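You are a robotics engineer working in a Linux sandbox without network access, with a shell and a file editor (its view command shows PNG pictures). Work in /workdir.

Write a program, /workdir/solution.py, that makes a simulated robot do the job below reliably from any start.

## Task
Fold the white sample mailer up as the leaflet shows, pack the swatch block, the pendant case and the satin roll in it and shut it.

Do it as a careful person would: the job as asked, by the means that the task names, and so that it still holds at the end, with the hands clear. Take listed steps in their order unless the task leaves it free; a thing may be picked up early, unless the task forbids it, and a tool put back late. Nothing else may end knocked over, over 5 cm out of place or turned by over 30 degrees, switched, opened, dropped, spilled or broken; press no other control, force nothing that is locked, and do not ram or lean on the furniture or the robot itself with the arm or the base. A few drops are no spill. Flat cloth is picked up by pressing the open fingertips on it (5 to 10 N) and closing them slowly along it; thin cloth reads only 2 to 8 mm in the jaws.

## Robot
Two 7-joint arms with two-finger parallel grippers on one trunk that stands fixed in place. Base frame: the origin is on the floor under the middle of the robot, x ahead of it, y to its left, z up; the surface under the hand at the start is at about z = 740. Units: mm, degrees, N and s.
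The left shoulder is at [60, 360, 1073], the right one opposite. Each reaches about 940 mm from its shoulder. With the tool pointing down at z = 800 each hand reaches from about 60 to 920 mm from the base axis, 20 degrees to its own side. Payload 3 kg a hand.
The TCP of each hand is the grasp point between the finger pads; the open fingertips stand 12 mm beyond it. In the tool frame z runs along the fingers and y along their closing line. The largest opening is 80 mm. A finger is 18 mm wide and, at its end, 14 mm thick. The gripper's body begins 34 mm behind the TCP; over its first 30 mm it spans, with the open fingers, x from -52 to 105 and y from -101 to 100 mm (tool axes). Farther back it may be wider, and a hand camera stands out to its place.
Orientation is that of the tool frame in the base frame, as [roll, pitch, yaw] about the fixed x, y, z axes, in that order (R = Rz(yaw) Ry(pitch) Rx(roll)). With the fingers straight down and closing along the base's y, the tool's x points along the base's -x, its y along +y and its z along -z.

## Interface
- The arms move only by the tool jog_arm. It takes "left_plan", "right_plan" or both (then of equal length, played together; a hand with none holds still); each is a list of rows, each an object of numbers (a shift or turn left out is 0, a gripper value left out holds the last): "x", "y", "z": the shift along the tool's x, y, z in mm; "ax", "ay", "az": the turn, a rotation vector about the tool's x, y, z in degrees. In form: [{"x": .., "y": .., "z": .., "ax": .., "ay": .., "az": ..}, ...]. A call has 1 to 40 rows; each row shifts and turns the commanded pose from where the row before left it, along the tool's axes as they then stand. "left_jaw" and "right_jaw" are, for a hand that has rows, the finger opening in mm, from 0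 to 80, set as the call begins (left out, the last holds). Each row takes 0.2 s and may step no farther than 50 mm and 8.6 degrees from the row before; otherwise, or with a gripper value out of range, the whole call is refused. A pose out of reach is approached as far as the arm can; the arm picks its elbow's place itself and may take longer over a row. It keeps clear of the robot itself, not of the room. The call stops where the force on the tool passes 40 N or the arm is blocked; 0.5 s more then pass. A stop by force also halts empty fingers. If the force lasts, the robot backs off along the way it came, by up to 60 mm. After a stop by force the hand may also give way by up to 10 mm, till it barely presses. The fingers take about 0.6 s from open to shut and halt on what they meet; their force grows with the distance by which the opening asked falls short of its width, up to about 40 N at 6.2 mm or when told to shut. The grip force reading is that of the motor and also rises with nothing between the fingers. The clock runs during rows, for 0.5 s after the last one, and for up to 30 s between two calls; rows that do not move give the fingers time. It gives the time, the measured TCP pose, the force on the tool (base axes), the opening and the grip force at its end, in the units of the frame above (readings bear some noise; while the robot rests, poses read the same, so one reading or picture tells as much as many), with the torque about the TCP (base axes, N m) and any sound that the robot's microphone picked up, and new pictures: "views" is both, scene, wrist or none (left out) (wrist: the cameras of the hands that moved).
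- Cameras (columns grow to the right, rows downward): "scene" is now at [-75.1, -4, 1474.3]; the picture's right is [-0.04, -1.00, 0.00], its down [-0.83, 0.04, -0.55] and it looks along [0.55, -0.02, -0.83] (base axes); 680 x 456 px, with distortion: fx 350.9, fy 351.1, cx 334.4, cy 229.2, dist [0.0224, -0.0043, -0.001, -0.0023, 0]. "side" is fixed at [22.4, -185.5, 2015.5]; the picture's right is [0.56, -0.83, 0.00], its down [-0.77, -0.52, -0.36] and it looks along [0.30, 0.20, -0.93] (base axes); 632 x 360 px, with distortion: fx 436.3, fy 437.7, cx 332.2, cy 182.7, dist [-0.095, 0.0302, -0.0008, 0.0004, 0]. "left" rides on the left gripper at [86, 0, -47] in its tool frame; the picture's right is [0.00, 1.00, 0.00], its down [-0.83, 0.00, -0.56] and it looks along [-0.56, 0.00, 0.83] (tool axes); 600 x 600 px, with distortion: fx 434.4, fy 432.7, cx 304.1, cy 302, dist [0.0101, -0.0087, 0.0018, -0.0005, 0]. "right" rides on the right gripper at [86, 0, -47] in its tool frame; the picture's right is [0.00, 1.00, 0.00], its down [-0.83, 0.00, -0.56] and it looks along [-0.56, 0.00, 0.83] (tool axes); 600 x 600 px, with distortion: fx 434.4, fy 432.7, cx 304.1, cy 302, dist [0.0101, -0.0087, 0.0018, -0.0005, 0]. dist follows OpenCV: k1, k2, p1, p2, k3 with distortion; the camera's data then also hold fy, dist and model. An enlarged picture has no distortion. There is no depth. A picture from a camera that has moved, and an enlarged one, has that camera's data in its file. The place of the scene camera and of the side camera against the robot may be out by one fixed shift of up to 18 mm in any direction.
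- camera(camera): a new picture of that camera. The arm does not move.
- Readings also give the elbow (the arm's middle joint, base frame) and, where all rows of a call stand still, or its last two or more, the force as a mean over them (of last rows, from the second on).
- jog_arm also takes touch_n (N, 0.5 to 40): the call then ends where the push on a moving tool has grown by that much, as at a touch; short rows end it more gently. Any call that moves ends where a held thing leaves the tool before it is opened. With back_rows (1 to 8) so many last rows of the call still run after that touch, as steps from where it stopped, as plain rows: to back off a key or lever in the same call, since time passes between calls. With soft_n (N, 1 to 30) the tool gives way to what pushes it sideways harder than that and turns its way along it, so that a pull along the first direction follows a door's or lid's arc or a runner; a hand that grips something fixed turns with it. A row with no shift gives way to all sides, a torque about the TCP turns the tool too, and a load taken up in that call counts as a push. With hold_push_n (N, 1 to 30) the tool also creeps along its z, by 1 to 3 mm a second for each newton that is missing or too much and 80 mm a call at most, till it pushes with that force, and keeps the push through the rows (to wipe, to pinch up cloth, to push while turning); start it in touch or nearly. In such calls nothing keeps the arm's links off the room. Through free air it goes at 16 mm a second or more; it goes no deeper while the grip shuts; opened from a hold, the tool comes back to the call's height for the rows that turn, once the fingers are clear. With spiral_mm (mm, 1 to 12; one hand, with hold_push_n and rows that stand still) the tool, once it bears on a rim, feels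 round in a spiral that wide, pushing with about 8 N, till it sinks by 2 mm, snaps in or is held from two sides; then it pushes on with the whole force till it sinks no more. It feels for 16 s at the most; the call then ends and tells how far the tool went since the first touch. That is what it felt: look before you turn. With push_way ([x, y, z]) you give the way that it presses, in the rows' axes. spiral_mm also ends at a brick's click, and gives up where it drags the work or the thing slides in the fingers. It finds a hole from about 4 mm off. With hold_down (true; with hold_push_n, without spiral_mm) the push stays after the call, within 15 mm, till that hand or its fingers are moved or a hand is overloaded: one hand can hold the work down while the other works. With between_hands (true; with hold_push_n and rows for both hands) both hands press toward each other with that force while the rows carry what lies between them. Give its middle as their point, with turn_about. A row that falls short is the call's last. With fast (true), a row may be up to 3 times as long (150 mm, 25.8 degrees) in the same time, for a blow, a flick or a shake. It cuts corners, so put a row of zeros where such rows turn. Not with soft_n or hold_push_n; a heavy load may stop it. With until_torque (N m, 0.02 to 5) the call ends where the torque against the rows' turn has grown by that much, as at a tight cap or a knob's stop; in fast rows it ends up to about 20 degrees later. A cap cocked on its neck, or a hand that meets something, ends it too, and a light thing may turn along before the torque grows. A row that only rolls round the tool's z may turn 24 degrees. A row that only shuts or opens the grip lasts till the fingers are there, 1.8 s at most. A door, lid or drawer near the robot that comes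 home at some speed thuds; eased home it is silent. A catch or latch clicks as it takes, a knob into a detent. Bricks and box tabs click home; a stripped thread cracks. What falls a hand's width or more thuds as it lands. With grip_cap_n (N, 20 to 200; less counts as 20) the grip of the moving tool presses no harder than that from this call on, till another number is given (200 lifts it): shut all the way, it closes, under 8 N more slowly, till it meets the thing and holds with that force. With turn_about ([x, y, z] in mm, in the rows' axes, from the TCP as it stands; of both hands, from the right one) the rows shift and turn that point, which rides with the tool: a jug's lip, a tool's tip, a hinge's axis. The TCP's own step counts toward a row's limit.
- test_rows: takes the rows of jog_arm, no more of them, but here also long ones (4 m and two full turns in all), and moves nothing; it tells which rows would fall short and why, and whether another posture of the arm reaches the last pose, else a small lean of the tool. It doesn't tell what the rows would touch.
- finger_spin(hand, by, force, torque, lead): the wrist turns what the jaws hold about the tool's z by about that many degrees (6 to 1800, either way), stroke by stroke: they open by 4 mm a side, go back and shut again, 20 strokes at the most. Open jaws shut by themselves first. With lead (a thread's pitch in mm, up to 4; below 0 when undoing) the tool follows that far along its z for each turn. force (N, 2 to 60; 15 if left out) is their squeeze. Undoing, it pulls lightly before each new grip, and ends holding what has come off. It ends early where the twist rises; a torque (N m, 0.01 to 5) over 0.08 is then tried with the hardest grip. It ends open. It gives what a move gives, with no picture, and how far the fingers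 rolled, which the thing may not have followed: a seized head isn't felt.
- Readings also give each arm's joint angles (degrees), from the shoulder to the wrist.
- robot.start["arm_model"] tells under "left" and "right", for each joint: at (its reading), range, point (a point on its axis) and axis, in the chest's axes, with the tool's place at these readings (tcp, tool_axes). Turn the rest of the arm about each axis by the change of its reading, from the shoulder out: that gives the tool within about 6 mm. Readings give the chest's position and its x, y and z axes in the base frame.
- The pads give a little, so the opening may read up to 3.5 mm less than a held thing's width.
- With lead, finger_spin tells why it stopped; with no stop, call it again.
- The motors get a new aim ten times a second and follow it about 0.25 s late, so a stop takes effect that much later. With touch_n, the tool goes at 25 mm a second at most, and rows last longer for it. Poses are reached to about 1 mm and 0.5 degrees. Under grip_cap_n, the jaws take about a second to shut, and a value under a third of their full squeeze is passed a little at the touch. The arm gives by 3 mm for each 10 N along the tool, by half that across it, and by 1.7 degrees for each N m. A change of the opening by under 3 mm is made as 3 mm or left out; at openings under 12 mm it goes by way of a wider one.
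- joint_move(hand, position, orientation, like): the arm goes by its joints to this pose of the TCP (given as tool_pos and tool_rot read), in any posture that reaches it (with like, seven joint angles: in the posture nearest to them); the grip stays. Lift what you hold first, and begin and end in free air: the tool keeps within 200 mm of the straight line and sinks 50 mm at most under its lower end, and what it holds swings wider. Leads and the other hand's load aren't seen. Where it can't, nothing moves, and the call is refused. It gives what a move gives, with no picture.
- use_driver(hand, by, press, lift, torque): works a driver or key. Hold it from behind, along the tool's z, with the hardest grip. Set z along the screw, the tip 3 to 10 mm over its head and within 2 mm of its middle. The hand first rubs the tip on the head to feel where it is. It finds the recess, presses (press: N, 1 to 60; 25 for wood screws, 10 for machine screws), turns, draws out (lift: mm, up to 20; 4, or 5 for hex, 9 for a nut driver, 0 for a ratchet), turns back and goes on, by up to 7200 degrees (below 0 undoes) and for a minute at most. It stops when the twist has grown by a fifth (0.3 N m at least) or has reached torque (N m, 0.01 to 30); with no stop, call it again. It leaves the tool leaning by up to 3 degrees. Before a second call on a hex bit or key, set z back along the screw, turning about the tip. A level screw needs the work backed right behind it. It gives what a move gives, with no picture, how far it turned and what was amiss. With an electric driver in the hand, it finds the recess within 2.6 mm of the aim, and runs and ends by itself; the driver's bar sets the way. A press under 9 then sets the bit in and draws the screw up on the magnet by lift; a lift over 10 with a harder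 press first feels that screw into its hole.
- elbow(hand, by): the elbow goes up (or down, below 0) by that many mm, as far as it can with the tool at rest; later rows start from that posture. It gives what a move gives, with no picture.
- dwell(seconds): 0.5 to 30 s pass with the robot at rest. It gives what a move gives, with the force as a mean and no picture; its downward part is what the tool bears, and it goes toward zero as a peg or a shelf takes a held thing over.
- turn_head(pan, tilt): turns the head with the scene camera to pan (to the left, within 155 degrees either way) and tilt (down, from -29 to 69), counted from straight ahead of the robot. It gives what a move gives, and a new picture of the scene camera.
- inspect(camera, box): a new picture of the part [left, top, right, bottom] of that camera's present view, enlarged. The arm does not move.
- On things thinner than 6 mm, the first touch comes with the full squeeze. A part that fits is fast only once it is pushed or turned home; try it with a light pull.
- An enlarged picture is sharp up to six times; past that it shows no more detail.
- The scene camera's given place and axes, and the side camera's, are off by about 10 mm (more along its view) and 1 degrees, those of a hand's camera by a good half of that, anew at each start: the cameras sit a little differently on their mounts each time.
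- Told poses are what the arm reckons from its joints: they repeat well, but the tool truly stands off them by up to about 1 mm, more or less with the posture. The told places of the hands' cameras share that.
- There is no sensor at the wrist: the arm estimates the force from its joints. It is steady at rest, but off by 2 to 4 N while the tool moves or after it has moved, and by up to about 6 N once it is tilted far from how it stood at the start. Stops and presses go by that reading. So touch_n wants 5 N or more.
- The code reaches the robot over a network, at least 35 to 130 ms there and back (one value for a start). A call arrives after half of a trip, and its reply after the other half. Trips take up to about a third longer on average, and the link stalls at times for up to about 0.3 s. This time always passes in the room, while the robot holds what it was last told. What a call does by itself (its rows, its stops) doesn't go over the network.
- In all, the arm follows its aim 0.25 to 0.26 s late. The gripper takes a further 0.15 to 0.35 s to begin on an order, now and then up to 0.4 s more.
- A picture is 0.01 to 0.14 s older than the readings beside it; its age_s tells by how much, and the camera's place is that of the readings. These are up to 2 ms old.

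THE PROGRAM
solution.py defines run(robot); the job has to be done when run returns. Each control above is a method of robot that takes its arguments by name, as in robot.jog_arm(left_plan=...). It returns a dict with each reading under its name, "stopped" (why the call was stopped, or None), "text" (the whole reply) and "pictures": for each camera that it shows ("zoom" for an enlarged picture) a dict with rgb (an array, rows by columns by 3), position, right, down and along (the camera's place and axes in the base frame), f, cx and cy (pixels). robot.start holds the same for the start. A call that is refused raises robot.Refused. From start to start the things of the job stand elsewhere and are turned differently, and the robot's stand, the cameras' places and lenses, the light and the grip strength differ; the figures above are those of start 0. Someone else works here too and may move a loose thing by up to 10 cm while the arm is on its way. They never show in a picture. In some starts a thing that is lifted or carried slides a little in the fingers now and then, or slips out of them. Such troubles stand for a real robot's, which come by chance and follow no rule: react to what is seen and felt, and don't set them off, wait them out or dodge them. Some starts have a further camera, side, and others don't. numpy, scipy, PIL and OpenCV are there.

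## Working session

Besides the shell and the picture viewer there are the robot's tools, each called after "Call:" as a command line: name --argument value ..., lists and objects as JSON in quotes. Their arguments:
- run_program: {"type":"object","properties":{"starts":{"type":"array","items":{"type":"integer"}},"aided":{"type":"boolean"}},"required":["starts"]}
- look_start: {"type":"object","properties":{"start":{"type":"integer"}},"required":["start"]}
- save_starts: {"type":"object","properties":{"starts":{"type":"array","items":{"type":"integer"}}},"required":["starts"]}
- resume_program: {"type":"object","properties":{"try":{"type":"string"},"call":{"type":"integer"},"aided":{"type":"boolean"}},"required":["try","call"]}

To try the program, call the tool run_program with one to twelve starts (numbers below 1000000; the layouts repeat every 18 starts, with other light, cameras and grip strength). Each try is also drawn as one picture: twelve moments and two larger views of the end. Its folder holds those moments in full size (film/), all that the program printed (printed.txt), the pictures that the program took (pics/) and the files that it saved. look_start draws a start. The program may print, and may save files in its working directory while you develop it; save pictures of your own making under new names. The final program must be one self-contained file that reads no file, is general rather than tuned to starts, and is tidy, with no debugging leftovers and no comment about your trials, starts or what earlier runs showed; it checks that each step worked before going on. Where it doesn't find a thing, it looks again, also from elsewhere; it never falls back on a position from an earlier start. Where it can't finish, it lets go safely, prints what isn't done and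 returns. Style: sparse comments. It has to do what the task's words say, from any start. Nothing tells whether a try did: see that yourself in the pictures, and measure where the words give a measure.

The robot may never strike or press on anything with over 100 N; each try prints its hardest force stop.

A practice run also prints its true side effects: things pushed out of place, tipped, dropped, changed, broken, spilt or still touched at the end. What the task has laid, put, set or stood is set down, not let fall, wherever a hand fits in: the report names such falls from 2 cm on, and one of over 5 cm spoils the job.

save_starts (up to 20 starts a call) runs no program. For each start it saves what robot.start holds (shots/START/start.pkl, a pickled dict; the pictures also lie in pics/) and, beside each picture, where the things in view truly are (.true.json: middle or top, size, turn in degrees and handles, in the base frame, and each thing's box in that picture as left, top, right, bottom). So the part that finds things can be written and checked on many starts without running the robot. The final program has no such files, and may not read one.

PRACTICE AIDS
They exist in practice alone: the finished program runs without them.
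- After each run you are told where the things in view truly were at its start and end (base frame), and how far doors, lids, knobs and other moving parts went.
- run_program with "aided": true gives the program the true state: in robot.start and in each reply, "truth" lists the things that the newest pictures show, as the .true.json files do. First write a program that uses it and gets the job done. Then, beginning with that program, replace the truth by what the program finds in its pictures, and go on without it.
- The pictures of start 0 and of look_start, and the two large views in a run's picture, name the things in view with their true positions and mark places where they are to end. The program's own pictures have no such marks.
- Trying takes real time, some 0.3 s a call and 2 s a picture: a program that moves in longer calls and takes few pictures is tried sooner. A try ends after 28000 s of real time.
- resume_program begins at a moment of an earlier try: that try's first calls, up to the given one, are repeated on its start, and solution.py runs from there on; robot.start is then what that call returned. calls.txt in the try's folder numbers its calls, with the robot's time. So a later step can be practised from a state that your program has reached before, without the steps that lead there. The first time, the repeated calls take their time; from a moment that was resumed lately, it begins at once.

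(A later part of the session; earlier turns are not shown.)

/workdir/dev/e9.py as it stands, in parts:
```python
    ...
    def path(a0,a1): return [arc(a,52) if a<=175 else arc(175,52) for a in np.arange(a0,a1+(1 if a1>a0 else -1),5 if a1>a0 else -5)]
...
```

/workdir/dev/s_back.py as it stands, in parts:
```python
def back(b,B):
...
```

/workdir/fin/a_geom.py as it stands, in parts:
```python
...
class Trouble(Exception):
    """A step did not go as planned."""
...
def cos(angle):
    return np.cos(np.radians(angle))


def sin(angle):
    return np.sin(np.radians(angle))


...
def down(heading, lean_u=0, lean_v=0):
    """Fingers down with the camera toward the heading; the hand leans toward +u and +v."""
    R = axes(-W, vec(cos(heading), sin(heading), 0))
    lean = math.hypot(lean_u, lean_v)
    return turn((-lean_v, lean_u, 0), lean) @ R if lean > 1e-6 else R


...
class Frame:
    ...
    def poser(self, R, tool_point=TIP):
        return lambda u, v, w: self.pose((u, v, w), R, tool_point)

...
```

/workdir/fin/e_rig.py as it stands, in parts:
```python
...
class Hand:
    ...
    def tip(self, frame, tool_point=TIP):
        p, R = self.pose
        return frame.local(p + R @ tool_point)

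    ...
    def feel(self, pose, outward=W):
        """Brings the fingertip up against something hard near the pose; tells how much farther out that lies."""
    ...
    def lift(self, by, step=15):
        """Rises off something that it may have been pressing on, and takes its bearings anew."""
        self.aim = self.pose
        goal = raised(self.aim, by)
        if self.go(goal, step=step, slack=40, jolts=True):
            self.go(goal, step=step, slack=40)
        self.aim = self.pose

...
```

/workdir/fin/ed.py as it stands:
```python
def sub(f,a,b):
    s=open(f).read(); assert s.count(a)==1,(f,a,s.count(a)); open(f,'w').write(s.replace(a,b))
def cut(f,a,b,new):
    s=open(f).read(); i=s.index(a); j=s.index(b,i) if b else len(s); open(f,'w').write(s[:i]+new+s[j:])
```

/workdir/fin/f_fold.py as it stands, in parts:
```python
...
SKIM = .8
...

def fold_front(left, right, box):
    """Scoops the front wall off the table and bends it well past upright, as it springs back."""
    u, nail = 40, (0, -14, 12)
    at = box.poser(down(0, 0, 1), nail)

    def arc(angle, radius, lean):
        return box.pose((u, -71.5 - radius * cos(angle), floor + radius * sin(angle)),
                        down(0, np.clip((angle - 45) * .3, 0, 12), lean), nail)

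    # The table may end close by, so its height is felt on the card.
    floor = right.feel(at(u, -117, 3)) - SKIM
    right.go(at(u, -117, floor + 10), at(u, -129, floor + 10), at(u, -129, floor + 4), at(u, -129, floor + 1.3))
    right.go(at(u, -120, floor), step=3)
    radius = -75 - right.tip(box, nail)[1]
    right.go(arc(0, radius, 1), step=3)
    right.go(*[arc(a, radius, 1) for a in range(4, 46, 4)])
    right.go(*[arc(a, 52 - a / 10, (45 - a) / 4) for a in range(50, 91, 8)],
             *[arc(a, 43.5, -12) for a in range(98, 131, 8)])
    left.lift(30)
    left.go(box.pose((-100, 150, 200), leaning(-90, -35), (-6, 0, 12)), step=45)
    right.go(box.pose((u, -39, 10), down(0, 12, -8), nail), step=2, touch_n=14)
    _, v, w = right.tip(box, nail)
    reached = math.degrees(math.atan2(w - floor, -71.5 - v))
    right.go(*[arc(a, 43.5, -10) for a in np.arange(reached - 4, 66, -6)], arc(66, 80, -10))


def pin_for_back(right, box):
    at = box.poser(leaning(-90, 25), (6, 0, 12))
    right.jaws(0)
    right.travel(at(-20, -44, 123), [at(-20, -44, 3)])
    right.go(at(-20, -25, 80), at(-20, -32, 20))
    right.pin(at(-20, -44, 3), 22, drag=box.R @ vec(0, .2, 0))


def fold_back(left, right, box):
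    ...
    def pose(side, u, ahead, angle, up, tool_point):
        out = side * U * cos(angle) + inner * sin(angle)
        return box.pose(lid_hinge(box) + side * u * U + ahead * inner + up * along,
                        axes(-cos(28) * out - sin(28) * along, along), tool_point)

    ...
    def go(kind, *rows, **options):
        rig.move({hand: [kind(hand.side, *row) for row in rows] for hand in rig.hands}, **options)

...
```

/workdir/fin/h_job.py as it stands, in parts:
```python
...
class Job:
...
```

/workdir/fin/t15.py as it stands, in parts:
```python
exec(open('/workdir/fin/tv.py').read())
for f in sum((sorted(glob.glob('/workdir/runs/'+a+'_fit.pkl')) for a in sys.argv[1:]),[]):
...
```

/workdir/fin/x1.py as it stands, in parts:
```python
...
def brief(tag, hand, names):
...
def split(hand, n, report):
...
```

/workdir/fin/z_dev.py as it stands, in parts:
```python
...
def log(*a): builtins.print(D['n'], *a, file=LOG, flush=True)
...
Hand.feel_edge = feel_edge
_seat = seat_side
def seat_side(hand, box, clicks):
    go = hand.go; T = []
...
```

```bash
cd /workdir; fin/lg 1 . 
```

```text
== runs/111_start7 62 66.7 s jog_arm
32 > fold_front left right
34 0/1 [0.0] m [-0.4 -1.6] [-1.0, -1.0, 1.0] tip [39.6, -131.5, 10.7] lag [-0.3, -0.5, 0.5]
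34     ('l', [1.0, 2.0, 24.0], [-24.9, 10.3, 8.4]) ('r', [-1.0, -1.0, 1.0], [39.6, -131.5, 10.7]) lag [-0.3, -0.5, 0.5]
36 0/1 [-0.0] m [-0.4 -1.6] [4.0, -1.0, 6.0] tip [40.2, -130.8, 2.8] lag [0.3, 0.2, 2.6]
36     ('l', [0.0, 2.0, 23.0], [-24.9, 10.3, 8.4]) ('r', [4.0, -1.0, 6.0], [40.2, -130.8, 2.8]) lag [0.3, 0.2, 2.6]
38 0/4 [0.0] m [-0.4 -1.6] [-1.0, 0.0, 1.0] tip [40.2, -143.1, 3.0] lag [0.3, -0.1, 0.0]
38     ('l', [0.0, 2.0, 23.0], [-24.9, 10.3, 8.4]) ('r', [-1.0, 0.0, 1.0], [40.2, -143.1, 3.0]) lag [0.3, -0.1, 0.0]
40 3/4 [0.0] m [-0.4 -1.6] [-1.0, 0.0, 1.0] tip [39.8, -143.4, 0.4] lag [-0.1, -0.3, 0.1]
40     ('l', [0.0, 1.0, 24.0], [-24.9, 10.2, 8.4]) ('r', [-1.0, 0.0, 1.0], [39.8, -143.4, 0.4]) lag [-0.1, -0.3, 0.1]
42 0/1 [0.0] m [-0.4 -1.6] [2.0, -9.0, 4.0] tip [39.9, -138.4, 0.3] lag [-0.0, -4.3, 1.3]
42     ('l', [0.0, 2.0, 23.0], [-24.9, 10.3, 8.4]) ('r', [2.0, -9.0, 4.0], [39.9, -138.4, 0.3]) lag [-0.0, -4.3, 1.3]
44 0/1 [0.0] m [-0.4 -1.6] [1.0, -8.0, 3.0] tip [39.9, -138.5, 0.3] lag [-0.0, -3.5, 1.3]
44     ('l', [0.0, 2.0, 23.0], [-24.9, 10.3, 8.4]) ('r', [1.0, -8.0, 3.0], [39.9, -138.5, 0.3]) lag [-0.0, -3.5, 1.3]
46 0/11 [8.4] m [-0.4 -1.6] [-1.0, -7.0, -2.0] tip [40.1, -137.8, 8.1] lag [0.1, -3.9, -1.2]
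46     ('l', [0.0, 2.0, 23.0], [-24.9, 10.3, 8.4]) ('r', [-1.0, -7.0, -2.0], [40.1, -137.8, 8.1]) lag [0.1, -3.9, -1.2]
48 3/11 [17.8] m [-0.4 -1.6] [-0.0, -8.0, -3.0] tip [40.2, -135.8, 16.4] lag [0.3, -5.1, -2.7]
48     ('l', [0.0, 2.0, 23.0], [-24.9, 10.3, 8.4]) ('r', [-0.0, -8.0, -3.0], [40.2, -135.8, 16.4]) lag [0.3, -5.1, -2.7]
50 6/11 [30.5] m [-0.4 -1.6] [1.0, -9.0, -0.0] tip [40.3, -131.4, 26.9] lag [0.3, -5.8, -1.1]
50     ('l', [0.0, 2.0, 23.0], [-24.9, 10.4, 8.4]) ('r', [1.0, -9.0, -0.0], [40.3, -131.4, 26.9]) lag [0.3, -5.8, -1.1]
52 9/11 [38.4] m [-0.4 -1.6] [2.0, -10.0, 2.0] tip [40.3, -126.9, 33.0] lag [0.3, -5.8, -0.3]
52     ('l', [-0.0, 3.0, 22.0], [-24.9, 10.4, 8.4]) ('r', [2.0, -10.0, 2.0], [40.3, -126.9, 33.0]) lag [0.3, -5.8, -0.3]
54 0/11 [21.7] m [-0.6  0.3] [-1.0, 0.0, -1.0] tip [40.8, -101.8, 37.6] lag [0.9, 2.1, -1.3]
54     ('l', [-1.0, 3.0, 21.0], [-25.5, 11.3, 8.4]) ('r', [-1.0, 0.0, -1.0], [40.8, -101.8, 37.6]) lag [0.9, 2.1, -1.3]
56 3/11 [21.7] m [-0.6  0.3] [-2.0, -1.0, -2.0] tip [39.3, -85.1, 39.5] lag [-0.3, 0.1, 0.4]
56     ('l', [-0.0, 4.0, 22.0], [-25.5, 11.2, 8.4]) ('r', [-2.0, -1.0, -2.0], [39.3, -85.1, 39.5]) lag [-0.3, 0.1, 0.4]
58 6/11 [21.7] m [-0.6  0.3] [-1.0, -2.0, 0.0] tip [39.8, -67.3, 35.4] lag [0.2, 0.2, -0.2]
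58     ('l', [-0.0, 4.0, 22.0], [-25.5, 11.2, 8.4]) ('r', [-1.0, -2.0, 0.0], [39.8, -67.3, 35.4]) lag [0.2, 0.2, -0.2]
60 9/11 [21.7] m [-0.6  0.3] [-1.0, -1.0, 0.0] tip [39.6, -57.3, 29.5] lag [0.0, -0.0, 0.3]
60     ('l', [-0.0, 3.0, 22.0], [-25.5, 11.2, 8.4]) ('r', [-1.0, -1.0, 0.0], [39.6, -57.3, 29.5]) lag [0.0, -0.0, 0.3]
62 enough
```

```bash
cd /workdir/fin; cat > /tmp/e2.py <<'E'
import sys; sys.path.insert(0,'/workdir/fin')
from ed import *
cut('f_fold.py',"def fold_front(","    left.lift(30)\n",'''def fold_front(left, right, box):
    """Scoops the front wall off the table and bends it well past upright, as it springs back."""
    u, nail = 40, (0, -14, 12)
    at = box.poser(down(0, 0, 1), nail)

    def arc(angle, radius, lean):
        return box.pose((u, -71.5 - radius * cos(angle), floor + radius * sin(angle)),
                        down(0, np.clip((angle - 45) * .3, 0, 12), lean), nail)

    def polar():
        _, v, w = right.tip(box, nail)
        return math.degrees(math.atan2(w - floor, -71.5 - v)), math.hypot(w - floor, -71.5 - v)

    floor = 0
    if box.folds['front'] < 14:
        # The table may end close by, so its height is felt on the card.
        if box.folds['front'] < 2:
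            floor = right.feel(at(u, -117, 3)) - SKIM
            right.go(at(u, -117, floor + 10))
        # A first lift, by friction, leaves the wall high enough for the finger to get under it.
        for squeeze in (3.5, 4.2, 4.9):
            right.go(at(u, -130, floor + 10), at(u, -129, floor + 4), at(u, -129, floor + 1.3))
            right.go(at(u, -120, floor), step=3)
            radius = polar()[1] - squeeze
            right.go(arc(0, radius, 1), *[arc(a, radius + a / 40, 1) for a in range(2, 42, 3)], step=3)
            if polar()[1] > radius + 2.7:
                break
            right.go(arc(45, 65, 1), arc(25, 65, 1))
        else:
            raise Trouble('the front wall does not come off the table')
        right.go(arc(34, radius + 2, 1), arc(27, radius + 4, 1), arc(20, radius + 7, -3), step=4)
    right.go(arc(16, 60, -8), arc(6, 56, -12))
    right.go(arc(9, 47, -12), *[arc(a, np.interp(a, (13, 60), (45, 43.5)), -12) for a in range(13, 132, 6)], step=5)
''')
sub('f_fold.py',"""    _, v, w = right.tip(box, nail)
    reached = math.degrees(math.atan2(w - floor, -71.5 - v))
    right.go(*[arc(a, 43.5, -10) for a in np.arange(reached - 4, 66, -6)], arc(66, 80, -10))""",
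"""    right.go(*[arc(a, 43.5, -10) for a in np.arange(polar()[0] - 4, 66, -6)], arc(66, 80, -10))""")
E
python3 /tmp/e2.py
cp x_common.py x1.py; cat >> x1.py <<'E'
def run(robot):
    j = Job(robot); left, right, box = j.left, j.right, j.box
    def r(tag):
        brief(tag, right, ['front']); log('    L', (np.array(j.rig.now['left_force']) @ box.R).round())
    split(right, 4, r)
    try: fold_front(left, right, box)
    except Trouble as e: log(e)
E
./mk run=110_start7 at=fold_front extra=x1.py
```

```text
resume 110_start7 32
```

Call:
resume_program --try "110_start7" --call 32 --aided true

```text
start 7: the program ran to its end; ended at 91 s after 58 calls; force stops 0; side effects: none; picture: runs/112_start7/film.png
truly, at the start (base frame, mm): white sample mailer middle [420.0, 278.0, 741.0], turned -95.0 degrees; swatch block middle [334.0, -51.0, 758.0], turned 41.0 degrees; white sample mailer inside top [424.0, 278.0, 743.0], turned -95.0 degrees; pendant case middle [387.0, -118.0, 758.0], turned 34.0 degrees; satin roll middle [440.0, -185.0, 758.0], turned 38.0 degrees; sample board middle [387.0, -118.0, 744.0], turned 38.0 degrees; mailing box lid middle [762.0, -216.0, 900.0], turned to 25.8 degrees (shut 0.0, open 125.0); white sample mailer back wall middle [518.0, 270.0, 741.0], turned to -0.0 degrees (shut 90.0, open 0.0); white sample mailer left outer wall middle [431.0, 413.0, 741.0], turned to 0.0 degrees (shut 90.0, open 0.0); white sample mailer front wall middle [323.0, 286.0, 741.0], turned to 0.0 degrees (shut 90.0, open 0.0); white sample mailer left back ear middle [528.0, 407.0, 741.0], turned to 0.0 degrees (shut 90.0, open 0.0); white sample mailer right outer wall middle [409.0, 144.0, 741.0], turned to 0.0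 degrees (shut 90.0, open 0.0); mailing box middle [763.0, -214.0, 781.0], turned 166.0 degrees; white sample mailer left wall top middle [434.0, 442.0, 741.0], turned to 0.0 degrees (shut 90.0, open 0.0); white sample mailer right inner wall middle [404.0, 84.0, 741.0], turned to 0.0 degrees (shut 90.0, open 0.0); white sample mailer right back ear middle [505.0, 134.0, 741.0], turned to 0.0 degrees (shut 90.0, open 0.0)
truly, at the end (base frame, mm): white sample mailer middle [441.0, 277.0, 742.0], turned -93.0 degrees; swatch block middle [334.0, -51.0, 758.0], turned 41.0 degrees; white sample mailer inside top [445.0, 277.0, 743.0], turned -93.0 degrees; pendant case middle [387.0, -118.0, 758.0], turned 34.0 degrees; satin roll middle [440.0, -185.0, 758.0], turned 38.0 degrees; white sample mailer front wall middle [364.0, 280.0, 767.0], turned to 76.5 degrees (shut 90.0, open 0.0); white sample mailer right front ear middle [357.0, 144.0, 766.0], turned to -1.0 degrees (shut 90.0, open 0.0); white sample mailer right outer wall middle [435.0, 142.0, 742.0], turned to 0.0 degrees (shut 90.0, open 0.0); white sample mailer left front ear middle [370.0, 417.0, 766.0], turned to -1.0 degrees (shut 90.0, open 0.0); white sample mailer left back ear middle [544.0, 409.0, 742.0], turned to 0.0 degrees (shut 90.0, open 0.0); white sample mailer left lid wing middle [644.0, 384.0, 742.0], turned to 0.0 degrees (shut 90.0, open 0.0); white sample mailer left outer wall middle [448.0, 412.0, 741.0], turned to -0.0 degrees (shut 90.0, open 0.0); white sample mailer lid middle [635.0, 268.0, 741.0], turned to 0.0 degrees (shut 90.0, open 0.0); white sample mailer left wall top middle [449.0, 442.0, 741.0], turned to 0.0 degrees (shut 90.0, open 0.0); white sample mailer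 left inner wall middle [450.0, 471.0, 742.0], turned to 0.0 degrees (shut 90.0, open 0.0); white sample mailer tuck flap middle [728.0, 263.0, 742.0], turned to 0.0 degrees (shut 90.0, open 0.0)
truly, parts that move: mailing box lid turns from 0 (shut) to 125 (open) degrees: 25.8 at the start, 25.8 to 25.8 on the way, 25.8 at the end; white sample mailer back wall turns from 90 (shut) to 0 (open) degrees: -0 at the start, -0 to -0 on the way, -0 at the end; white sample mailer left outer wall turns from 90 (shut) to 0 (open) degrees: 0 at the start, 0 to 0.1 on the way, -0 at the end; white sample mailer front wall turns from 90 (shut) to 0 (open) degrees: 0 at the start, 0 to 135 on the way, 76.5 at the end; white sample mailer left back ear turns from 90 (shut) to 0 (open) degrees: 0 at the start, 0 to 0 on the way, 0 at the end; white sample mailer right outer wall turns from 90 (shut) to 0 (open) degrees: 0 at the start, 0 to 0 on the way, 0 at the end; white sample mailer left wall top turns from 90 (shut) to 0 (open) degrees: 0 at the start, 0 to 0 on the way, 0 at the end; white sample mailer right inner wall turns from 90 (shut) to 0 (open) degrees: 0 at the start, 0 to 0 on the way, -0 at the end
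```

```bash
cd /workdir; fin/lg 1 . | paste - - | cut -c1-170
```

```text
== runs/112_start7 90 90.5 s camera	32 > fold_front left right
34 0/1 [0.0] m [-0.4 -1.6] [-1.0, -1.0, 1.0] tip [39.6, -131.5, 10.7] lag [-0.3, -0.5, 0.5]	34     L [ 1.  2. 24.]
36 0/1 [-0.0] m [-0.4 -1.6] [4.0, -1.0, 6.0] tip [40.2, -130.8, 2.8] lag [0.3, 0.2, 2.6]	36     L [ 0.  2. 23.]
38 0/1 [0.0] m [-0.4 -1.6] [-0.0, -0.0, 0.0] tip [40.0, -131.2, 8.5] lag [0.1, -0.2, -0.5]	38     L [ 0.  2. 23.]
40 0/3 [0.0] m [-0.4 -1.6] [-1.0, -0.0, 0.0] tip [40.2, -143.1, 1.1] lag [0.3, -0.1, 0.8]	40     L [ 0.  2. 23.]
42 0/1 [0.0] m [-0.4 -1.6] [2.0, -10.0, 4.0] tip [39.8, -138.4, 0.2] lag [-0.1, -4.3, 1.2]	42     L [ 0.  2. 23.]
44 0/15 [4.5] m [-0.4 -1.6] [-1.0, -7.0, -2.0] tip [39.6, -138.4, 4.6] lag [-0.3, -3.7, -1.3]	44     L [ 0.  2. 23.]
46 4/15 [14.4] m [-0.4 -1.6] [-1.0, -6.0, -3.0] tip [39.8, -137.0, 13.8] lag [-0.1, -4.5, -2.3]	46     L [ 0.  2. 23.]
48 8/15 [1.0] m [-0.4 -1.6] [-1.0, -0.0, 1.0] tip [39.7, -127.8, 26.5] lag [-0.2, 0.3, 0.9]	48     L [ 0.  2. 23.]
50 12/15 [1.1] m [-0.4 -1.6] [-2.0, -0.0, 0.0] tip [39.7, -123.9, 32.4] lag [-0.2, -0.3, 0.3]	50     L [ 0.  2. 23.]
52 0/2 [1.1] m [-0.4 -1.6] [-1.0, 1.0, 1.0] tip [39.7, -144.6, 26.5] lag [-0.2, -0.1, 0.0]	52     L [ 1.  3. 22.]
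54 0/3 [1.1] m [-0.4 -1.6] [-2.0, 1.0, 1.0] tip [40.1, -143.2, 0.8] lag [0.2, -0.2, 0.5]	54     L [ 0.  2. 23.]
56 0/1 [1.0] m [-0.4 -1.6] [1.0, -9.0, 3.0] tip [39.7, -138.3, 0.1] lag [-0.2, -4.2, 1.1]	56     L [ 0.  2. 23.]
58 0/15 [5.7] m [-0.4 -1.6] [-2.0, -7.0, -1.0] tip [39.6, -138.0, 4.7] lag [-0.3, -4.1, -1.1]	58     L [ 0.  2. 23.]
60 4/15 [16.3] m [-0.4 -1.6] [-1.0, -6.0, -3.0] tip [39.8, -135.3, 13.9] lag [-0.2, -3.6, -1.9]	60     L [ 0.  2. 23.]
62 8/15 [26.5] m [-0.4 -1.6] [-1.0, -7.0, -2.0] tip [40.3, -131.5, 22.7] lag [0.3, -4.1, -2.5]	62     L [ 1.  2. 22.]
64 12/15 [36.4] m [-0.5 -0.6] [-0.0, -7.0, -1.0] tip [40.3, -127.0, 30.4] lag [0.4, -4.0, -1.2]	64     L [ 1.  2. 23.]
66 0/3 [14.2] m [-0.5 -0.6] [-1.0, 1.0, 1.0] tip [39.9, -138.0, 17.1] lag [0.0, -0.2, 0.1]	66     L [ 1.  2. 23.]
68 0/2 [14.2] m [-0.4 -1.6] [1.0, 2.0, 3.0] tip [39.7, -140.3, 2.6] lag [-0.2, 0.5, 0.9]	68     L [ 1.  3. 22.]
70 0/21 [26.7] m [-0.5 -0.6] [1.0, -8.0, 1.0] tip [39.6, -129.6, 13.7] lag [-0.3, -4.0, -1.0]	70     L [ 1.  2. 22.]
72 4/21 [47.5] m [-0.5 -0.6] [1.0, -9.0, 2.0] tip [39.5, -118.7, 29.1] lag [-0.4, -4.8, 0.1]	72     L [ 0.  2. 23.]
74 8/21 [70.8] m [-0.5 -0.6] [-3.0, -5.0, 2.0] tip [38.1, -101.1, 38.4] lag [-1.6, -3.3, 0.9]	74     L [ 1.  2. 23.]
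76 12/21 [95.8] m [-0.5 -0.6] [-2.0, -5.0, 3.0] tip [38.0, -82.3, 40.5] lag [-1.6, -2.4, 1.5]	76     L [ 1.  2. 23.]
78 16/21 [121.8] m [-0.5 -0.6] [-4.0, -5.0, 4.0] tip [38.0, -64.3, 35.2] lag [-1.6, -1.5, 2.1]	78     L [ 1.  2. 23.]
80 20/21 [128.5] m [-0.5 -0.6] [-4.0, -5.0, 3.0] tip [37.8, -60.5, 32.4] lag [-1.8, -1.5, 1.8]	80     L [ 1.  2. 23.]
84 0/1 [135.0] m [-1.   5.3] [-2.0, -1.0, 7.0] tip [37.3, -52.9, 27.6] lag [0.0, 0.0, 0.0]	84     L [-0. -2.  1.]
86 0/12 [86.1] m [-1.1 19.4] [-1.0, -0.0, 1.0] tip [41.0, -67.8, 32.2] lag [1.2, -0.1, -3.8]	86     L [-0. -2.  1.]
88 4/12 [76.5] m [-1.1 19.4] [-1.0, 1.0, 0.0] tip [40.8, -85.8, 36.6] lag [1.1, -0.5, -3.2]	88     L [-0. -2.  1.]
90 8/12 [76.5] m [-1.1 19.4] [-1.0, -1.0, 0.0] tip [40.9, -117.8, 67.1] lag [1.0, 0.0, -2.3]	90     L [ 0. -1.  0.]
```

```bash
cd /workdir/fin; cat > /tmp/e3.py <<'E'
import sys; sys.path.insert(0,'/workdir/fin')
from ed import *
sub('f_fold.py',"for squeeze in (3.5, 4.2, 4.9):","for squeeze in (4, 4.4, 4.8):")
sub('f_fold.py',"right.go(arc(0, radius, 1), *[arc(a, radius + a / 40, 1) for a in range(2, 42, 3)], step=3)","right.go(*[arc(a, radius + max(0, a - 24) / 12, 1) for a in (0, *range(2, 45, 3))], step=3)")
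sub('f_fold.py',"if polar()[1] > radius + 2.7:","if polar()[1] > radius + 3.2:")
sub('f_fold.py',"right.go(arc(45, 65, 1), arc(25, 65, 1))","right.go(arc(48, 65, 1), arc(25, 65, 1))")
sub('f_fold.py',"right.go(arc(34, radius + 2, 1), arc(27, radius + 4, 1), arc(20, radius + 7, -3), step=4)","right.go(arc(36, radius + 3, 1), arc(28, radius + 5, 1), arc(20, radius + 8, -3), step=4)")
sub('z_dev.py',"_seat = seat_side\n","""_front = fold_front
def fold_front(left, right, box):
    go = right.go; T = []
    def g(*p, **k):
        r = go(*p, **k)
        if len(p) in (16, 21): T.append('%d:%.1f' % (len(p), np.linalg.norm(right.pose[0] - right.aim[0])))
        return r
    right.go = g
    try: _front(left, right, box)
    finally: del right.go; log('FRONT', *T)
_seat = seat_side
""")
E
python3 /tmp/e3.py; ./mk
```

```text
(no output)
```

Call:
run_program --starts '[0,1,2,7]' --aided true

```text
start 0: the program ran to its end; ended at 806 s after 428 calls; force stops 0; side effects: none; picture: runs/113_start0/film.png
truly, at the start (base frame, mm): white sample mailer middle [375.0, 82.0, 741.0], turned -62.0 degrees; swatch block middle [543.0, -210.0, 758.0], turned -82.0 degrees; white sample mailer inside top [378.0, 83.0, 743.0], turned -62.0 degrees; pendant case middle [458.0, -217.0, 758.0], turned -89.0 degrees; satin roll middle [373.0, -224.0, 758.0], turned -85.0 degrees; white sample mailer back wall middle [461.0, 127.0, 741.0], turned to -0.0 degrees (shut 90.0, open 0.0); white sample mailer right back ear middle [524.0, 6.0, 741.0], turned to 0.0 degrees (shut 90.0, open 0.0); white sample mailer right outer wall middle [438.0, -38.0, 741.0], turned to 0.0 degrees (shut 90.0, open 0.0); white sample mailer right lid wing middle [604.0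, 71.0, 741.0], turned to 0.0 degrees (shut 90.0, open 0.0); white sample mailer lid middle [546.0, 172.0, 741.0], turned to 0.0 degrees (shut 90.0, open 0.0); white sample mailer right wall top middle [452.0, -64.0, 741.0], turned to 0.0 degrees (shut 90.0, open 0.0); white sample mailer right inner wall middle [465.0, -90.0, 741.0], turned to 0.0 degrees (shut 90.0, open 0.0); sample board middle [458.0, -217.0, 744.0], turned -85.0 degrees; white sample mailer front wall middle [288.0, 36.0, 741.0], turned to 0.0 degrees (shut 90.0, open 0.0); white sample mailer left back ear middle [396.0, 248.0, 741.0], turned to 0.0 degrees (shut 90.0, open 0.0); white sample mailer right front ear middle [353.0, -85.0, 741.0], turned to -0.0 degrees (shut 90.0, open 0.0)
truly, at the end (base frame, mm): white sample mailer middle [468.0, 195.0, 741.0], turned -93.0 degrees; swatch block middle [471.0, 238.0, 752.0], turned -3.0 degrees; white sample mailer inside top [472.0, 195.0, 743.0], turned -93.0 degrees; pendant case middle [435.0, 157.0, 752.0], turned -95.0 degrees; satin roll middle [497.0, 152.0, 752.0], turned -28.0 degrees; white sample mailer left wall top middle [474.0, 300.0, 794.0], turned to 92.4 degrees (shut 90.0, open 0.0); white sample mailer left front ear middle [434.0, 302.0, 767.0], turned to 89.6 degrees (shut 90.0, open 0.0); white sample mailer left outer wall middle [474.0, 303.0, 768.0], turned to 89.5 degrees (shut 90.0, open 0.0); orange t-shirt middle [570.0, 818.0, 776.0], its own corners (two of the hem, then the upper outer ends) [[575.0, 739.0, 745.0], [567.0, 811.0, 745.0], [669.0, 868.0, 745.0], [494.0, 763.0, 745.0]], the middle of its top edge [593.0, 902.0, 749.0], 20% lying open; white sample mailer left lid wing middle [471.0, 291.0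, 775.0], turned to 93.7 degrees (shut 90.0, open 0.0); white sample mailer left inner wall middle [474.0, 296.0, 768.0], turned to 86.8 degrees (shut 90.0, open 0.0)
truly, parts that move: white sample mailer back wall turns from 90 (shut) to 0 (open) degrees: -0 at the start, -0 to 134.9 on the way, 90.8 at the end; white sample mailer right back ear turns from 90 (shut) to 0 (open) degrees: 0 at the start, -1.2 to 170.4 on the way, 89.6 at the end; white sample mailer right outer wall turns from 90 (shut) to 0 (open) degrees: 0 at the start, -0.1 to 90.6 on the way, 89.5 at the end; white sample mailer right lid wing turns from 90 (shut) to 0 (open) degrees: 0 at the start, 0 to 172 on the way, 94.7 at the end; white sample mailer lid turns from 90 (shut) to 0 (open) degrees: 0 at the start, -30.5 to 89.1 on the way, 89.1 at the end; white sample mailer right wall top turns from 90 (shut) to 0 (open) degrees: 0 at the start, 0 to 99.4 on the way, 92.8 at the end; white sample mailer right inner wall turns from 90 (shut) to 0 (open) degrees: 0 at the start, 0 to 102.5 on the way, 86.4 at the end; white sample mailer front wall turns from 90 (shut) to 0 (open) degrees: 0 at the start, 0 to 136.3 on the way, 89.6 at the end
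The mailer is folded, packed and shut.

start 1: the program ran to its end; ended at 837 s after 443 calls; force stops 0; side effects: none; picture: runs/113_start1/film.png
truly, at the start (base frame, mm): white sample mailer middle [381.0, 93.0, 741.0], turned -75.0 degrees; swatch block middle [283.0, -301.0, 758.0], turned 128.0 degrees; white sample mailer inside top [385.0, 94.0, 743.0], turned -75.0 degrees; pendant case middle [352.0, -251.0, 758.0], turned 121.0 degrees; satin roll middle [422.0, -202.0, 758.0], turned 125.0 degrees; mailing box lid middle [688.0, -374.0, 900.0], turned to 25.6 degrees (shut 0.0, open 125.0); mailing box middle [690.0, -374.0, 781.0], turned 93.0 degrees; white sample mailer lid middle [569.0, 143.0, 741.0], turned to 0.0 degrees (shut 90.0, open 0.0); white sample mailer back wall middle [476.0, 119.0, 741.0], turned to -0.0 degrees (shut 90.0, open 0.0); sample board middle [352.0, -251.0, 744.0], turned 125.0 degrees; white sample mailer left lid wing middle [542.0, 257.0, 741.0], turned to 0.0 degrees (shut 90.0, open 0.0); white sample mailer tuck flap middle [659.0, 167.0, 741.0], turned to 0.0 degrees (shut 90.0, open 0.0); white sample mailer left back ear middle [439.0, 251.0, 741.0], turned to 0.0 degrees (shut 90.0, open 0.0); white sample mailer right lid wing middle [602.0, 32.0, 741.0], turned to 0.0 degrees (shut 90.0, open 0.0); leaflet middle [812.0, 132.0, 873.0], turned -90.0 degrees; white sample mailer right back ear middle [510.0, -14.0, 741.0], turned to 0.0 degrees (shut 90.0, open 0.0)
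truly, at the end (base frame, mm): white sample mailer middle [463.0, 235.0, 741.0], turned -90.0 degrees; swatch block middle [464.0, 279.0, 752.0], turned -179.0 degrees; white sample mailer inside top [467.0, 235.0, 743.0], turned -90.0 degrees; pendant case middle [432.0, 194.0, 752.0], turned 88.0 degrees; satin roll middle [492.0, 192.0, 752.0], turned 123.0 degrees; white sample mailer left wall top middle [463.0, 340.0, 794.0], turned to 92.1 degrees (shut 90.0, open 0.0); white sample mailer left front ear middle [423.0, 340.0, 767.0], turned to 89.6 degrees (shut 90.0, open 0.0); white sample mailer left outer wall middle [463.0, 343.0, 768.0], turned to 89.5 degrees (shut 90.0, open 0.0); white sample mailer left lid wing middle [461.0, 330.0, 775.0], turned to 94.7 degrees (shut 90.0, open 0.0); white sample mailer left inner wall middle [463.0, 336.0, 768.0], turned to 87.1 degrees (shut 90.0, open 0.0); mailing box lid middle [688.0, -374.0, 900.0], turned to 25.6 degrees (shut 0.0, open 125.0); white sample mailer left back ear middle [502.0, 340.0, 766.0], turned to 89.6 degrees (shut 90.0, open 0.0)
truly, parts that move: mailing box lid turns from 0 (shut) to 125 (open) degrees: 25.6 at the start, 25.6 to 25.6 on the way, 25.6 at the end; white sample mailer lid turns from 90 (shut) to 0 (open) degrees: 0 at the start, -35.2 to 89.1 on the way, 89.1 at the end; white sample mailer back wall turns from 90 (shut) to 0 (open) degrees: -0 at the start, -0 to 130.7 on the way, 90.8 at the end; white sample mailer left lid wing turns from 90 (shut) to 0 (open) degrees: 0 at the start, -0.3 to 172 on the way, 94.7 at the end; white sample mailer tuck flap turns from 90 (shut) to 0 (open) degrees: 0 at the start, -1.7 to 112.6 on the way, 90.4 at the end; white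 sample mailer left back ear turns from 90 (shut) to 0 (open) degrees: 0 at the start, -1 to 170.1 on the way, 89.6 at the end; white sample mailer right lid wing turns from 90 (shut) to 0 (open) degrees: 0 at the start, 0 to 172 on the way, 95.1 at the end; white sample mailer right back ear turns from 90 (shut) to 0 (open) degrees: 0 at the start, -1 to 172 on the way, 89.6 at the end
The mailer is folded, packed and shut.

start 2: the program ran to its end; ended at 846 s after 445 calls; force stops 0; side effects: none; picture: runs/113_start2/film.png
truly, at the start (base frame, mm): white sample mailer middle [439.0, 222.0, 741.0], turned -123.0 degrees; swatch block middle [436.0, -219.0, 758.0], turned -139.0 degrees; white sample mailer inside top [442.0, 220.0, 743.0], turned -123.0 degrees; pendant case middle [384.0, -152.0, 758.0], turned -146.0 degrees; satin roll middle [332.0, -85.0, 758.0], turned -142.0 degrees; mailing box lid middle [744.0, -187.0, 900.0], turned to 25.8 degrees (shut 0.0, open 125.0); white sample mailer left back ear middle [594.0, 285.0, 741.0], turned to 0.0 degrees (shut 90.0, open 0.0); white sample mailer left outer wall middle [511.0, 336.0, 741.0], turned to 0.0 degrees (shut 90.0, open 0.0); white sample mailer left wall top middle [528.0, 361.0, 741.0], turned to 0.0 degrees (shut 90.0, open 0.0); white sample mailer left inner wall middle [543.0, 386.0, 741.0], turned to 0.0 degrees (shut 90.0, open 0.0); white sample mailer back wall middle [521.0, 169.0, 741.0], turned to -0.0 degrees (shut 90.0, open 0.0); white sample mailer left lid wing middle [668.0, 214.0, 741.0], turned to 0.0 degrees (shut 90.0, open 0.0); mailing box middle [741.0, -187.0, 781.0], turned -83.0 degrees; white sample mailer left front ear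 middle [431.0, 390.0, 741.0], turned to -0.0 degrees (shut 90.0, open 0.0); white sample mailer lid middle [602.0, 117.0, 741.0], turned to 0.0 degrees (shut 90.0, open 0.0); white sample mailer front wall middle [356.0, 275.0, 741.0], turned to 0.0 degrees (shut 90.0, open 0.0)
truly, at the end (base frame, mm): white sample mailer middle [460.0, 195.0, 741.0], turned -120.0 degrees; swatch block middle [484.0, 230.0, 752.0], turned 151.0 degrees; white sample mailer inside top [464.0, 193.0, 743.0], turned -120.0 degrees; pendant case middle [414.0, 173.0, 752.0], turned -121.0 degrees; satin roll middle [466.0, 142.0, 752.0], turned -144.0 degrees; white sample mailer left front ear middle [478.0, 306.0, 767.0], turned to 89.6 degrees (shut 90.0, open 0.0); white sample mailer left wall top middle [512.0, 287.0, 794.0], turned to 93.2 degrees (shut 90.0, open 0.0)
truly, parts that move: mailing box lid turns from 0 (shut) to 125 (open) degrees: 25.8 at the start, 25.8 to 26 on the way, 26 at the end; white sample mailer left back ear turns from 90 (shut) to 0 (open) degrees: 0 at the start, -0.8 to 170.7 on the way, 89.6 at the end; white sample mailer left outer wall turns from 90 (shut) to 0 (open) degrees: 0 at the start, 0 to 90.5 on the way, 89.5 at the end; white sample mailer left wall top turns from 90 (shut) to 0 (open) degrees: 0 at the start, 0 to 99.6 on the way, 93.2 at the end; white sample mailer left inner wall turns from 90 (shut) to 0 (open) degrees: 0 at the start, 0 to 109.4 on the way, 86 at the end; white sample mailer back wall turns from 90 (shut) to 0 (open) degrees: -0 at the start, -0 to 134.4 on the way, 90.7 at the end; white sample mailer left lid wing turns from 90 (shut) to 0 (open) degrees: 0 at the start, 0 to 172 on the way, 94.3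 at the end; white sample mailer left front ear turns from 90 (shut) to 0 (open) degrees: -0 at the start, -0.8 to 168.2 on the way, 89.6 at the end
The mailer is folded, packed and shut.

start 7: the program ran to its end; ended at 893 s after 475 calls; force stops 1, the hardest at 40 N; side effects: none; picture: runs/113_start7/film.png
truly, at the start (base frame, mm): white sample mailer middle [420.0, 278.0, 741.0], turned -95.0 degrees; swatch block middle [334.0, -51.0, 758.0], turned 41.0 degrees; white sample mailer inside top [424.0, 278.0, 743.0], turned -95.0 degrees; pendant case middle [387.0, -118.0, 758.0], turned 34.0 degrees; satin roll middle [440.0, -185.0, 758.0], turned 38.0 degrees; sample board middle [387.0, -118.0, 744.0], turned 38.0 degrees; mailing box lid middle [762.0, -216.0, 900.0], turned to 25.8 degrees (shut 0.0, open 125.0); white sample mailer back wall middle [518.0, 270.0, 741.0], turned to -0.0 degrees (shut 90.0, open 0.0); white sample mailer left outer wall middle [431.0, 413.0, 741.0], turned to 0.0 degrees (shut 90.0, open 0.0); white sample mailer front wall middle [323.0, 286.0, 741.0], turned to 0.0 degrees (shut 90.0, open 0.0); white sample mailer left back ear middle [528.0, 407.0, 741.0], turned to 0.0 degrees (shut 90.0, open 0.0); white sample mailer right outer wall middle [409.0, 144.0, 741.0], turned to 0.0 degrees (shut 90.0, open 0.0); mailing box middle [763.0, -214.0, 781.0], turned 166.0 degrees; white sample mailer left wall top middle [434.0, 442.0, 741.0], turned to 0.0 degrees (shut 90.0, open 0.0); white sample mailer right inner wall middle [404.0, 84.0, 741.0], turned to 0.0 degrees (shut 90.0, open 0.0); white sample mailer right back ear middle [505.0, 134.0, 741.0], turned to 0.0 degrees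 (shut 90.0, open 0.0)
truly, at the end (base frame, mm): white sample mailer middle [463.0, 201.0, 741.0], turned -105.0 degrees; swatch block middle [475.0, 241.0, 752.0], turned -14.0 degrees; pendant case middle [423.0, 171.0, 752.0], turned 73.0 degrees; satin roll middle [480.0, 152.0, 752.0], turned 36.0 degrees; white sample mailer left wall top middle [491.0, 302.0, 794.0], turned to 93.7 degrees (shut 90.0, open 0.0); white sample mailer left front ear middle [453.0, 313.0, 767.0], turned to 89.6 degrees (shut 90.0, open 0.0); white sample mailer left outer wall middle [492.0, 305.0, 768.0], turned to 89.5 degrees (shut 90.0, open 0.0); white sample mailer left lid wing middle [486.0, 294.0, 775.0], turned to 93.2 degrees (shut 90.0, open 0.0); white sample mailer left inner wall middle [490.0, 299.0, 768.0], turned to 85.5 degrees (shut 90.0, open 0.0)
truly, parts that move: mailing box lid turns from 0 (shut) to 125 (open) degrees: 25.8 at the start, 25.8 to 25.8 on the way, 25.8 at the end; white sample mailer back wall turns from 90 (shut) to 0 (open) degrees: -0 at the start, -0 to 134.6 on the way, 90.6 at the end; white sample mailer left outer wall turns from 90 (shut) to 0 (open) degrees: 0 at the start, 0 to 90.5 on the way, 89.5 at the end; white sample mailer front wall turns from 90 (shut) to 0 (open) degrees: 0 at the start, 0 to 134.4 on the way, 89.8 at the end; white sample mailer left back ear turns from 90 (shut) to 0 (open) degrees: 0 at the start, -0.8 to 171.8 on the way, 89.6 at the end; white sample mailer right outer wall turns from 90 (shut) to 0 (open) degrees: 0 at the start, -0.1 to 90.5 on the way, 89.5 at the end; white sample mailer left wall top turns from 90 (shut) to 0 (open) degrees: 0 at the start, 0 to 99.5 on the way, 93.7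 at the end; white sample mailer right inner wall turns from 90 (shut) to 0 (open) degrees: 0 at the start, 0 to 108.6 on the way, 87 at the end
Backing out: the front wall does not come off the table
While parking: a place is out of reach
The mailer is folded, packed and shut.
```

```bash
cd /workdir; W=170 fin/lg 4 'PRINT|STOP|REFUSED|FRONT|SHORT'
```

```text
== runs/113_start0 428 805.9 s joint_move
44 FRONT 16:4.4 21:2.8
267 STOP stopped in row 2 (left hand): the held thing left the tool; the commanded pose is now the 
428 PRINT The mailer is folded, packed and shut.
== runs/113_start1 443 836.7 s joint_move
44 FRONT 16:4.5 21:3.1
429 STOP stopped in row 4 (left hand): the held thing left the tool; the commanded pose is now the 
443 PRINT The mailer is folded, packed and shut.
== runs/113_start2 445 845.5 s joint_move
44 FRONT 16:4.9 21:3.8
431 STOP stopped in row 4 (left hand): the held thing left the tool; the commanded pose is now the 
445 PRINT The mailer is folded, packed and shut.
== runs/113_start7 475 893.0 s joint_move
47 FRONT 16:0.4 16:3.7 16:3.6
47 PRINT Backing out: the front wall does not come off the table
50 SHORT ['right hand out of reach, approached as far as the arm can: row 4 (row 4: the arm would meet the other arm; short by 29.0 mm and 0.0 degrees)']
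50 PRINT While parking: a place is out of reach
71 STOP stopped in row 2 (left hand): the force on the tool passed its limit at 40 N (the readings
75 FRONT 21:3.2
461 STOP stopped in row 4 (left hand): the held thing left the tool; the commanded pose is now the 
475 PRINT The mailer is folded, packed and shut.
```

```bash
cd /workdir; ls runs/113_start7 | head -20 | tr '\n' ' '; sed -n '62,76p' runs/113_start7/calls.txt | cut -c1-250; grep -E '^(4[0-9]|5[0-9]|6[0-9]|7[0-9]) ' runs/113_start7/log.txt | cut -c1-200
```

```text
004_fit.pkl 006_fit.pkl 017_fit.pkl 032_confirm.pkl 056_fit.pkl 068_confirm.pkl 081_fit.pkl 097_fit.pkl 106_confirm.pkl 135_fit.pkl 150_fit.pkl 161_fit.pkl 175_fit.pkl 195_fit.pkl 209_fit.pkl 256_fit.pkl 270_fit.pkl 317_fit.pkl 333_fit.pkl 339_spot.pkl 62 102.5 s jog_arm
63 104.8 s joint_move
64 106.8 s jog_arm
65 108.8 s jog_arm
66 109.7 s jog_arm
67 111.7 s jog_arm
68 111.8 s camera
69 113.4 s jog_arm
70 118.4 s jog_arm
71 119.4 s jog_arm
72 120.3 s jog_arm
73 122.3 s jog_arm
74 125.2 s jog_arm
75 128.6 s jog_arm
76 129.8 s jog_arm
47 FRONT 16:0.4 16:3.7 16:3.6
47 PRINT Backing out: the front wall does not come off the table
50 SHORT ['right hand out of reach, approached as far as the arm can: row 4 (row 4: the arm would meet the other arm; short by 29.0 mm and 0.0 degrees)']
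50 PRINT While parking: a place is out of reach
56 FIT left q0.99 [422. 278.] -94 mv [ 0. -0.] err [0.3 1.6] 0.6 F 18/19
57 > pin_for_front left right
68 > fold_front left right
71 STOP stopped in row 2 (left hand): the force on the tool passed its limit at 40 N (the readings
75 FRONT 21:3.2
```

View /workdir/runs/113_start7/film.png

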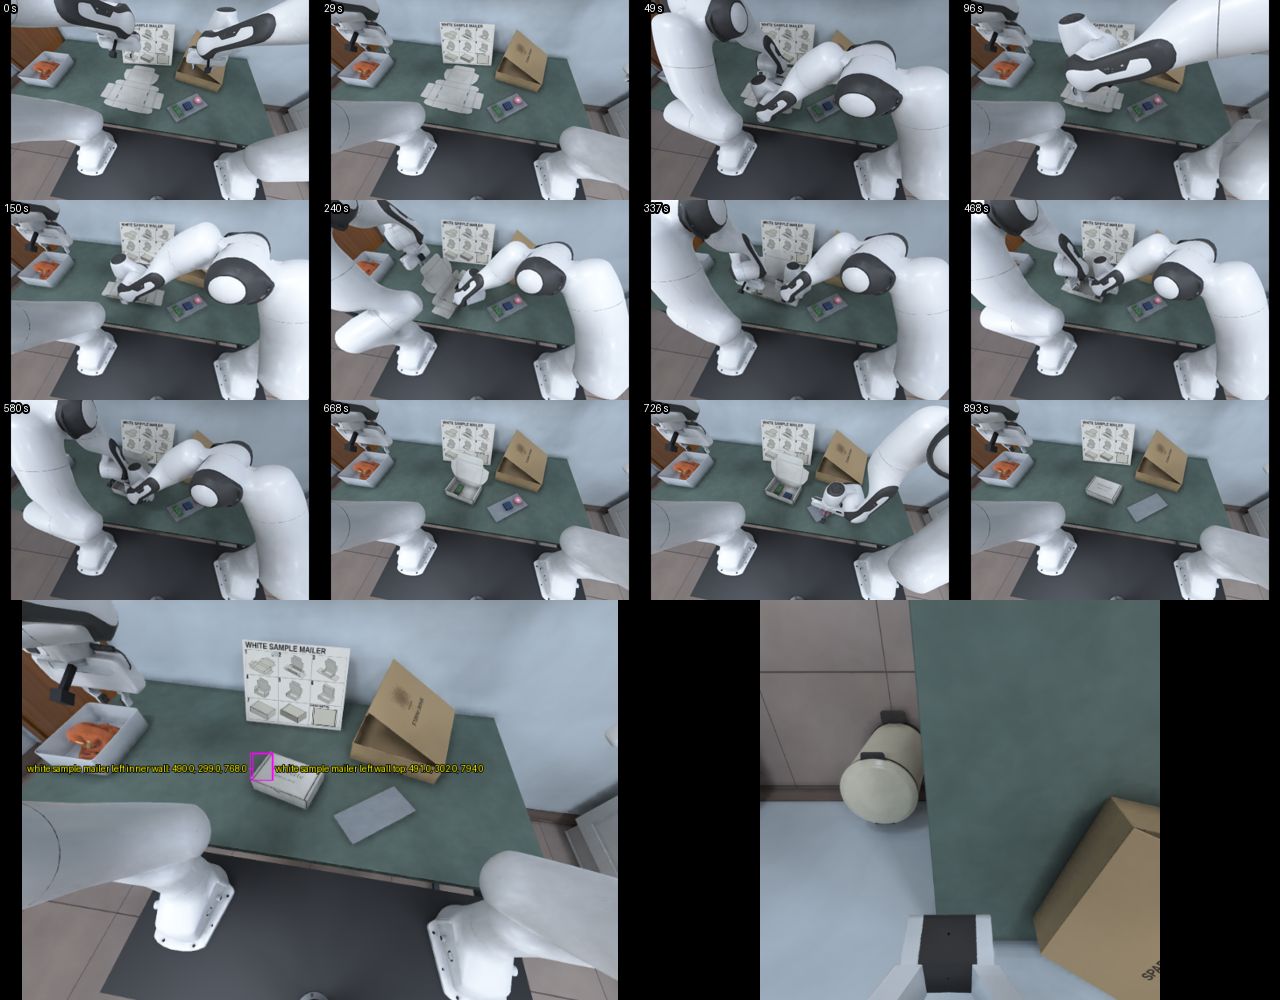

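```bash
cd /workdir/fin; cat > /tmp/e4.py <<'E'
import sys; sys.path.insert(0,'/workdir/fin')
from ed import *
sub('f_fold.py',"if polar()[1] > radius + 3.2:","if math.dist(right.pose[0], right.aim[0]) > 2:")
E
python3 /tmp/e4.py; ./mk
```

```text
(no output)
```

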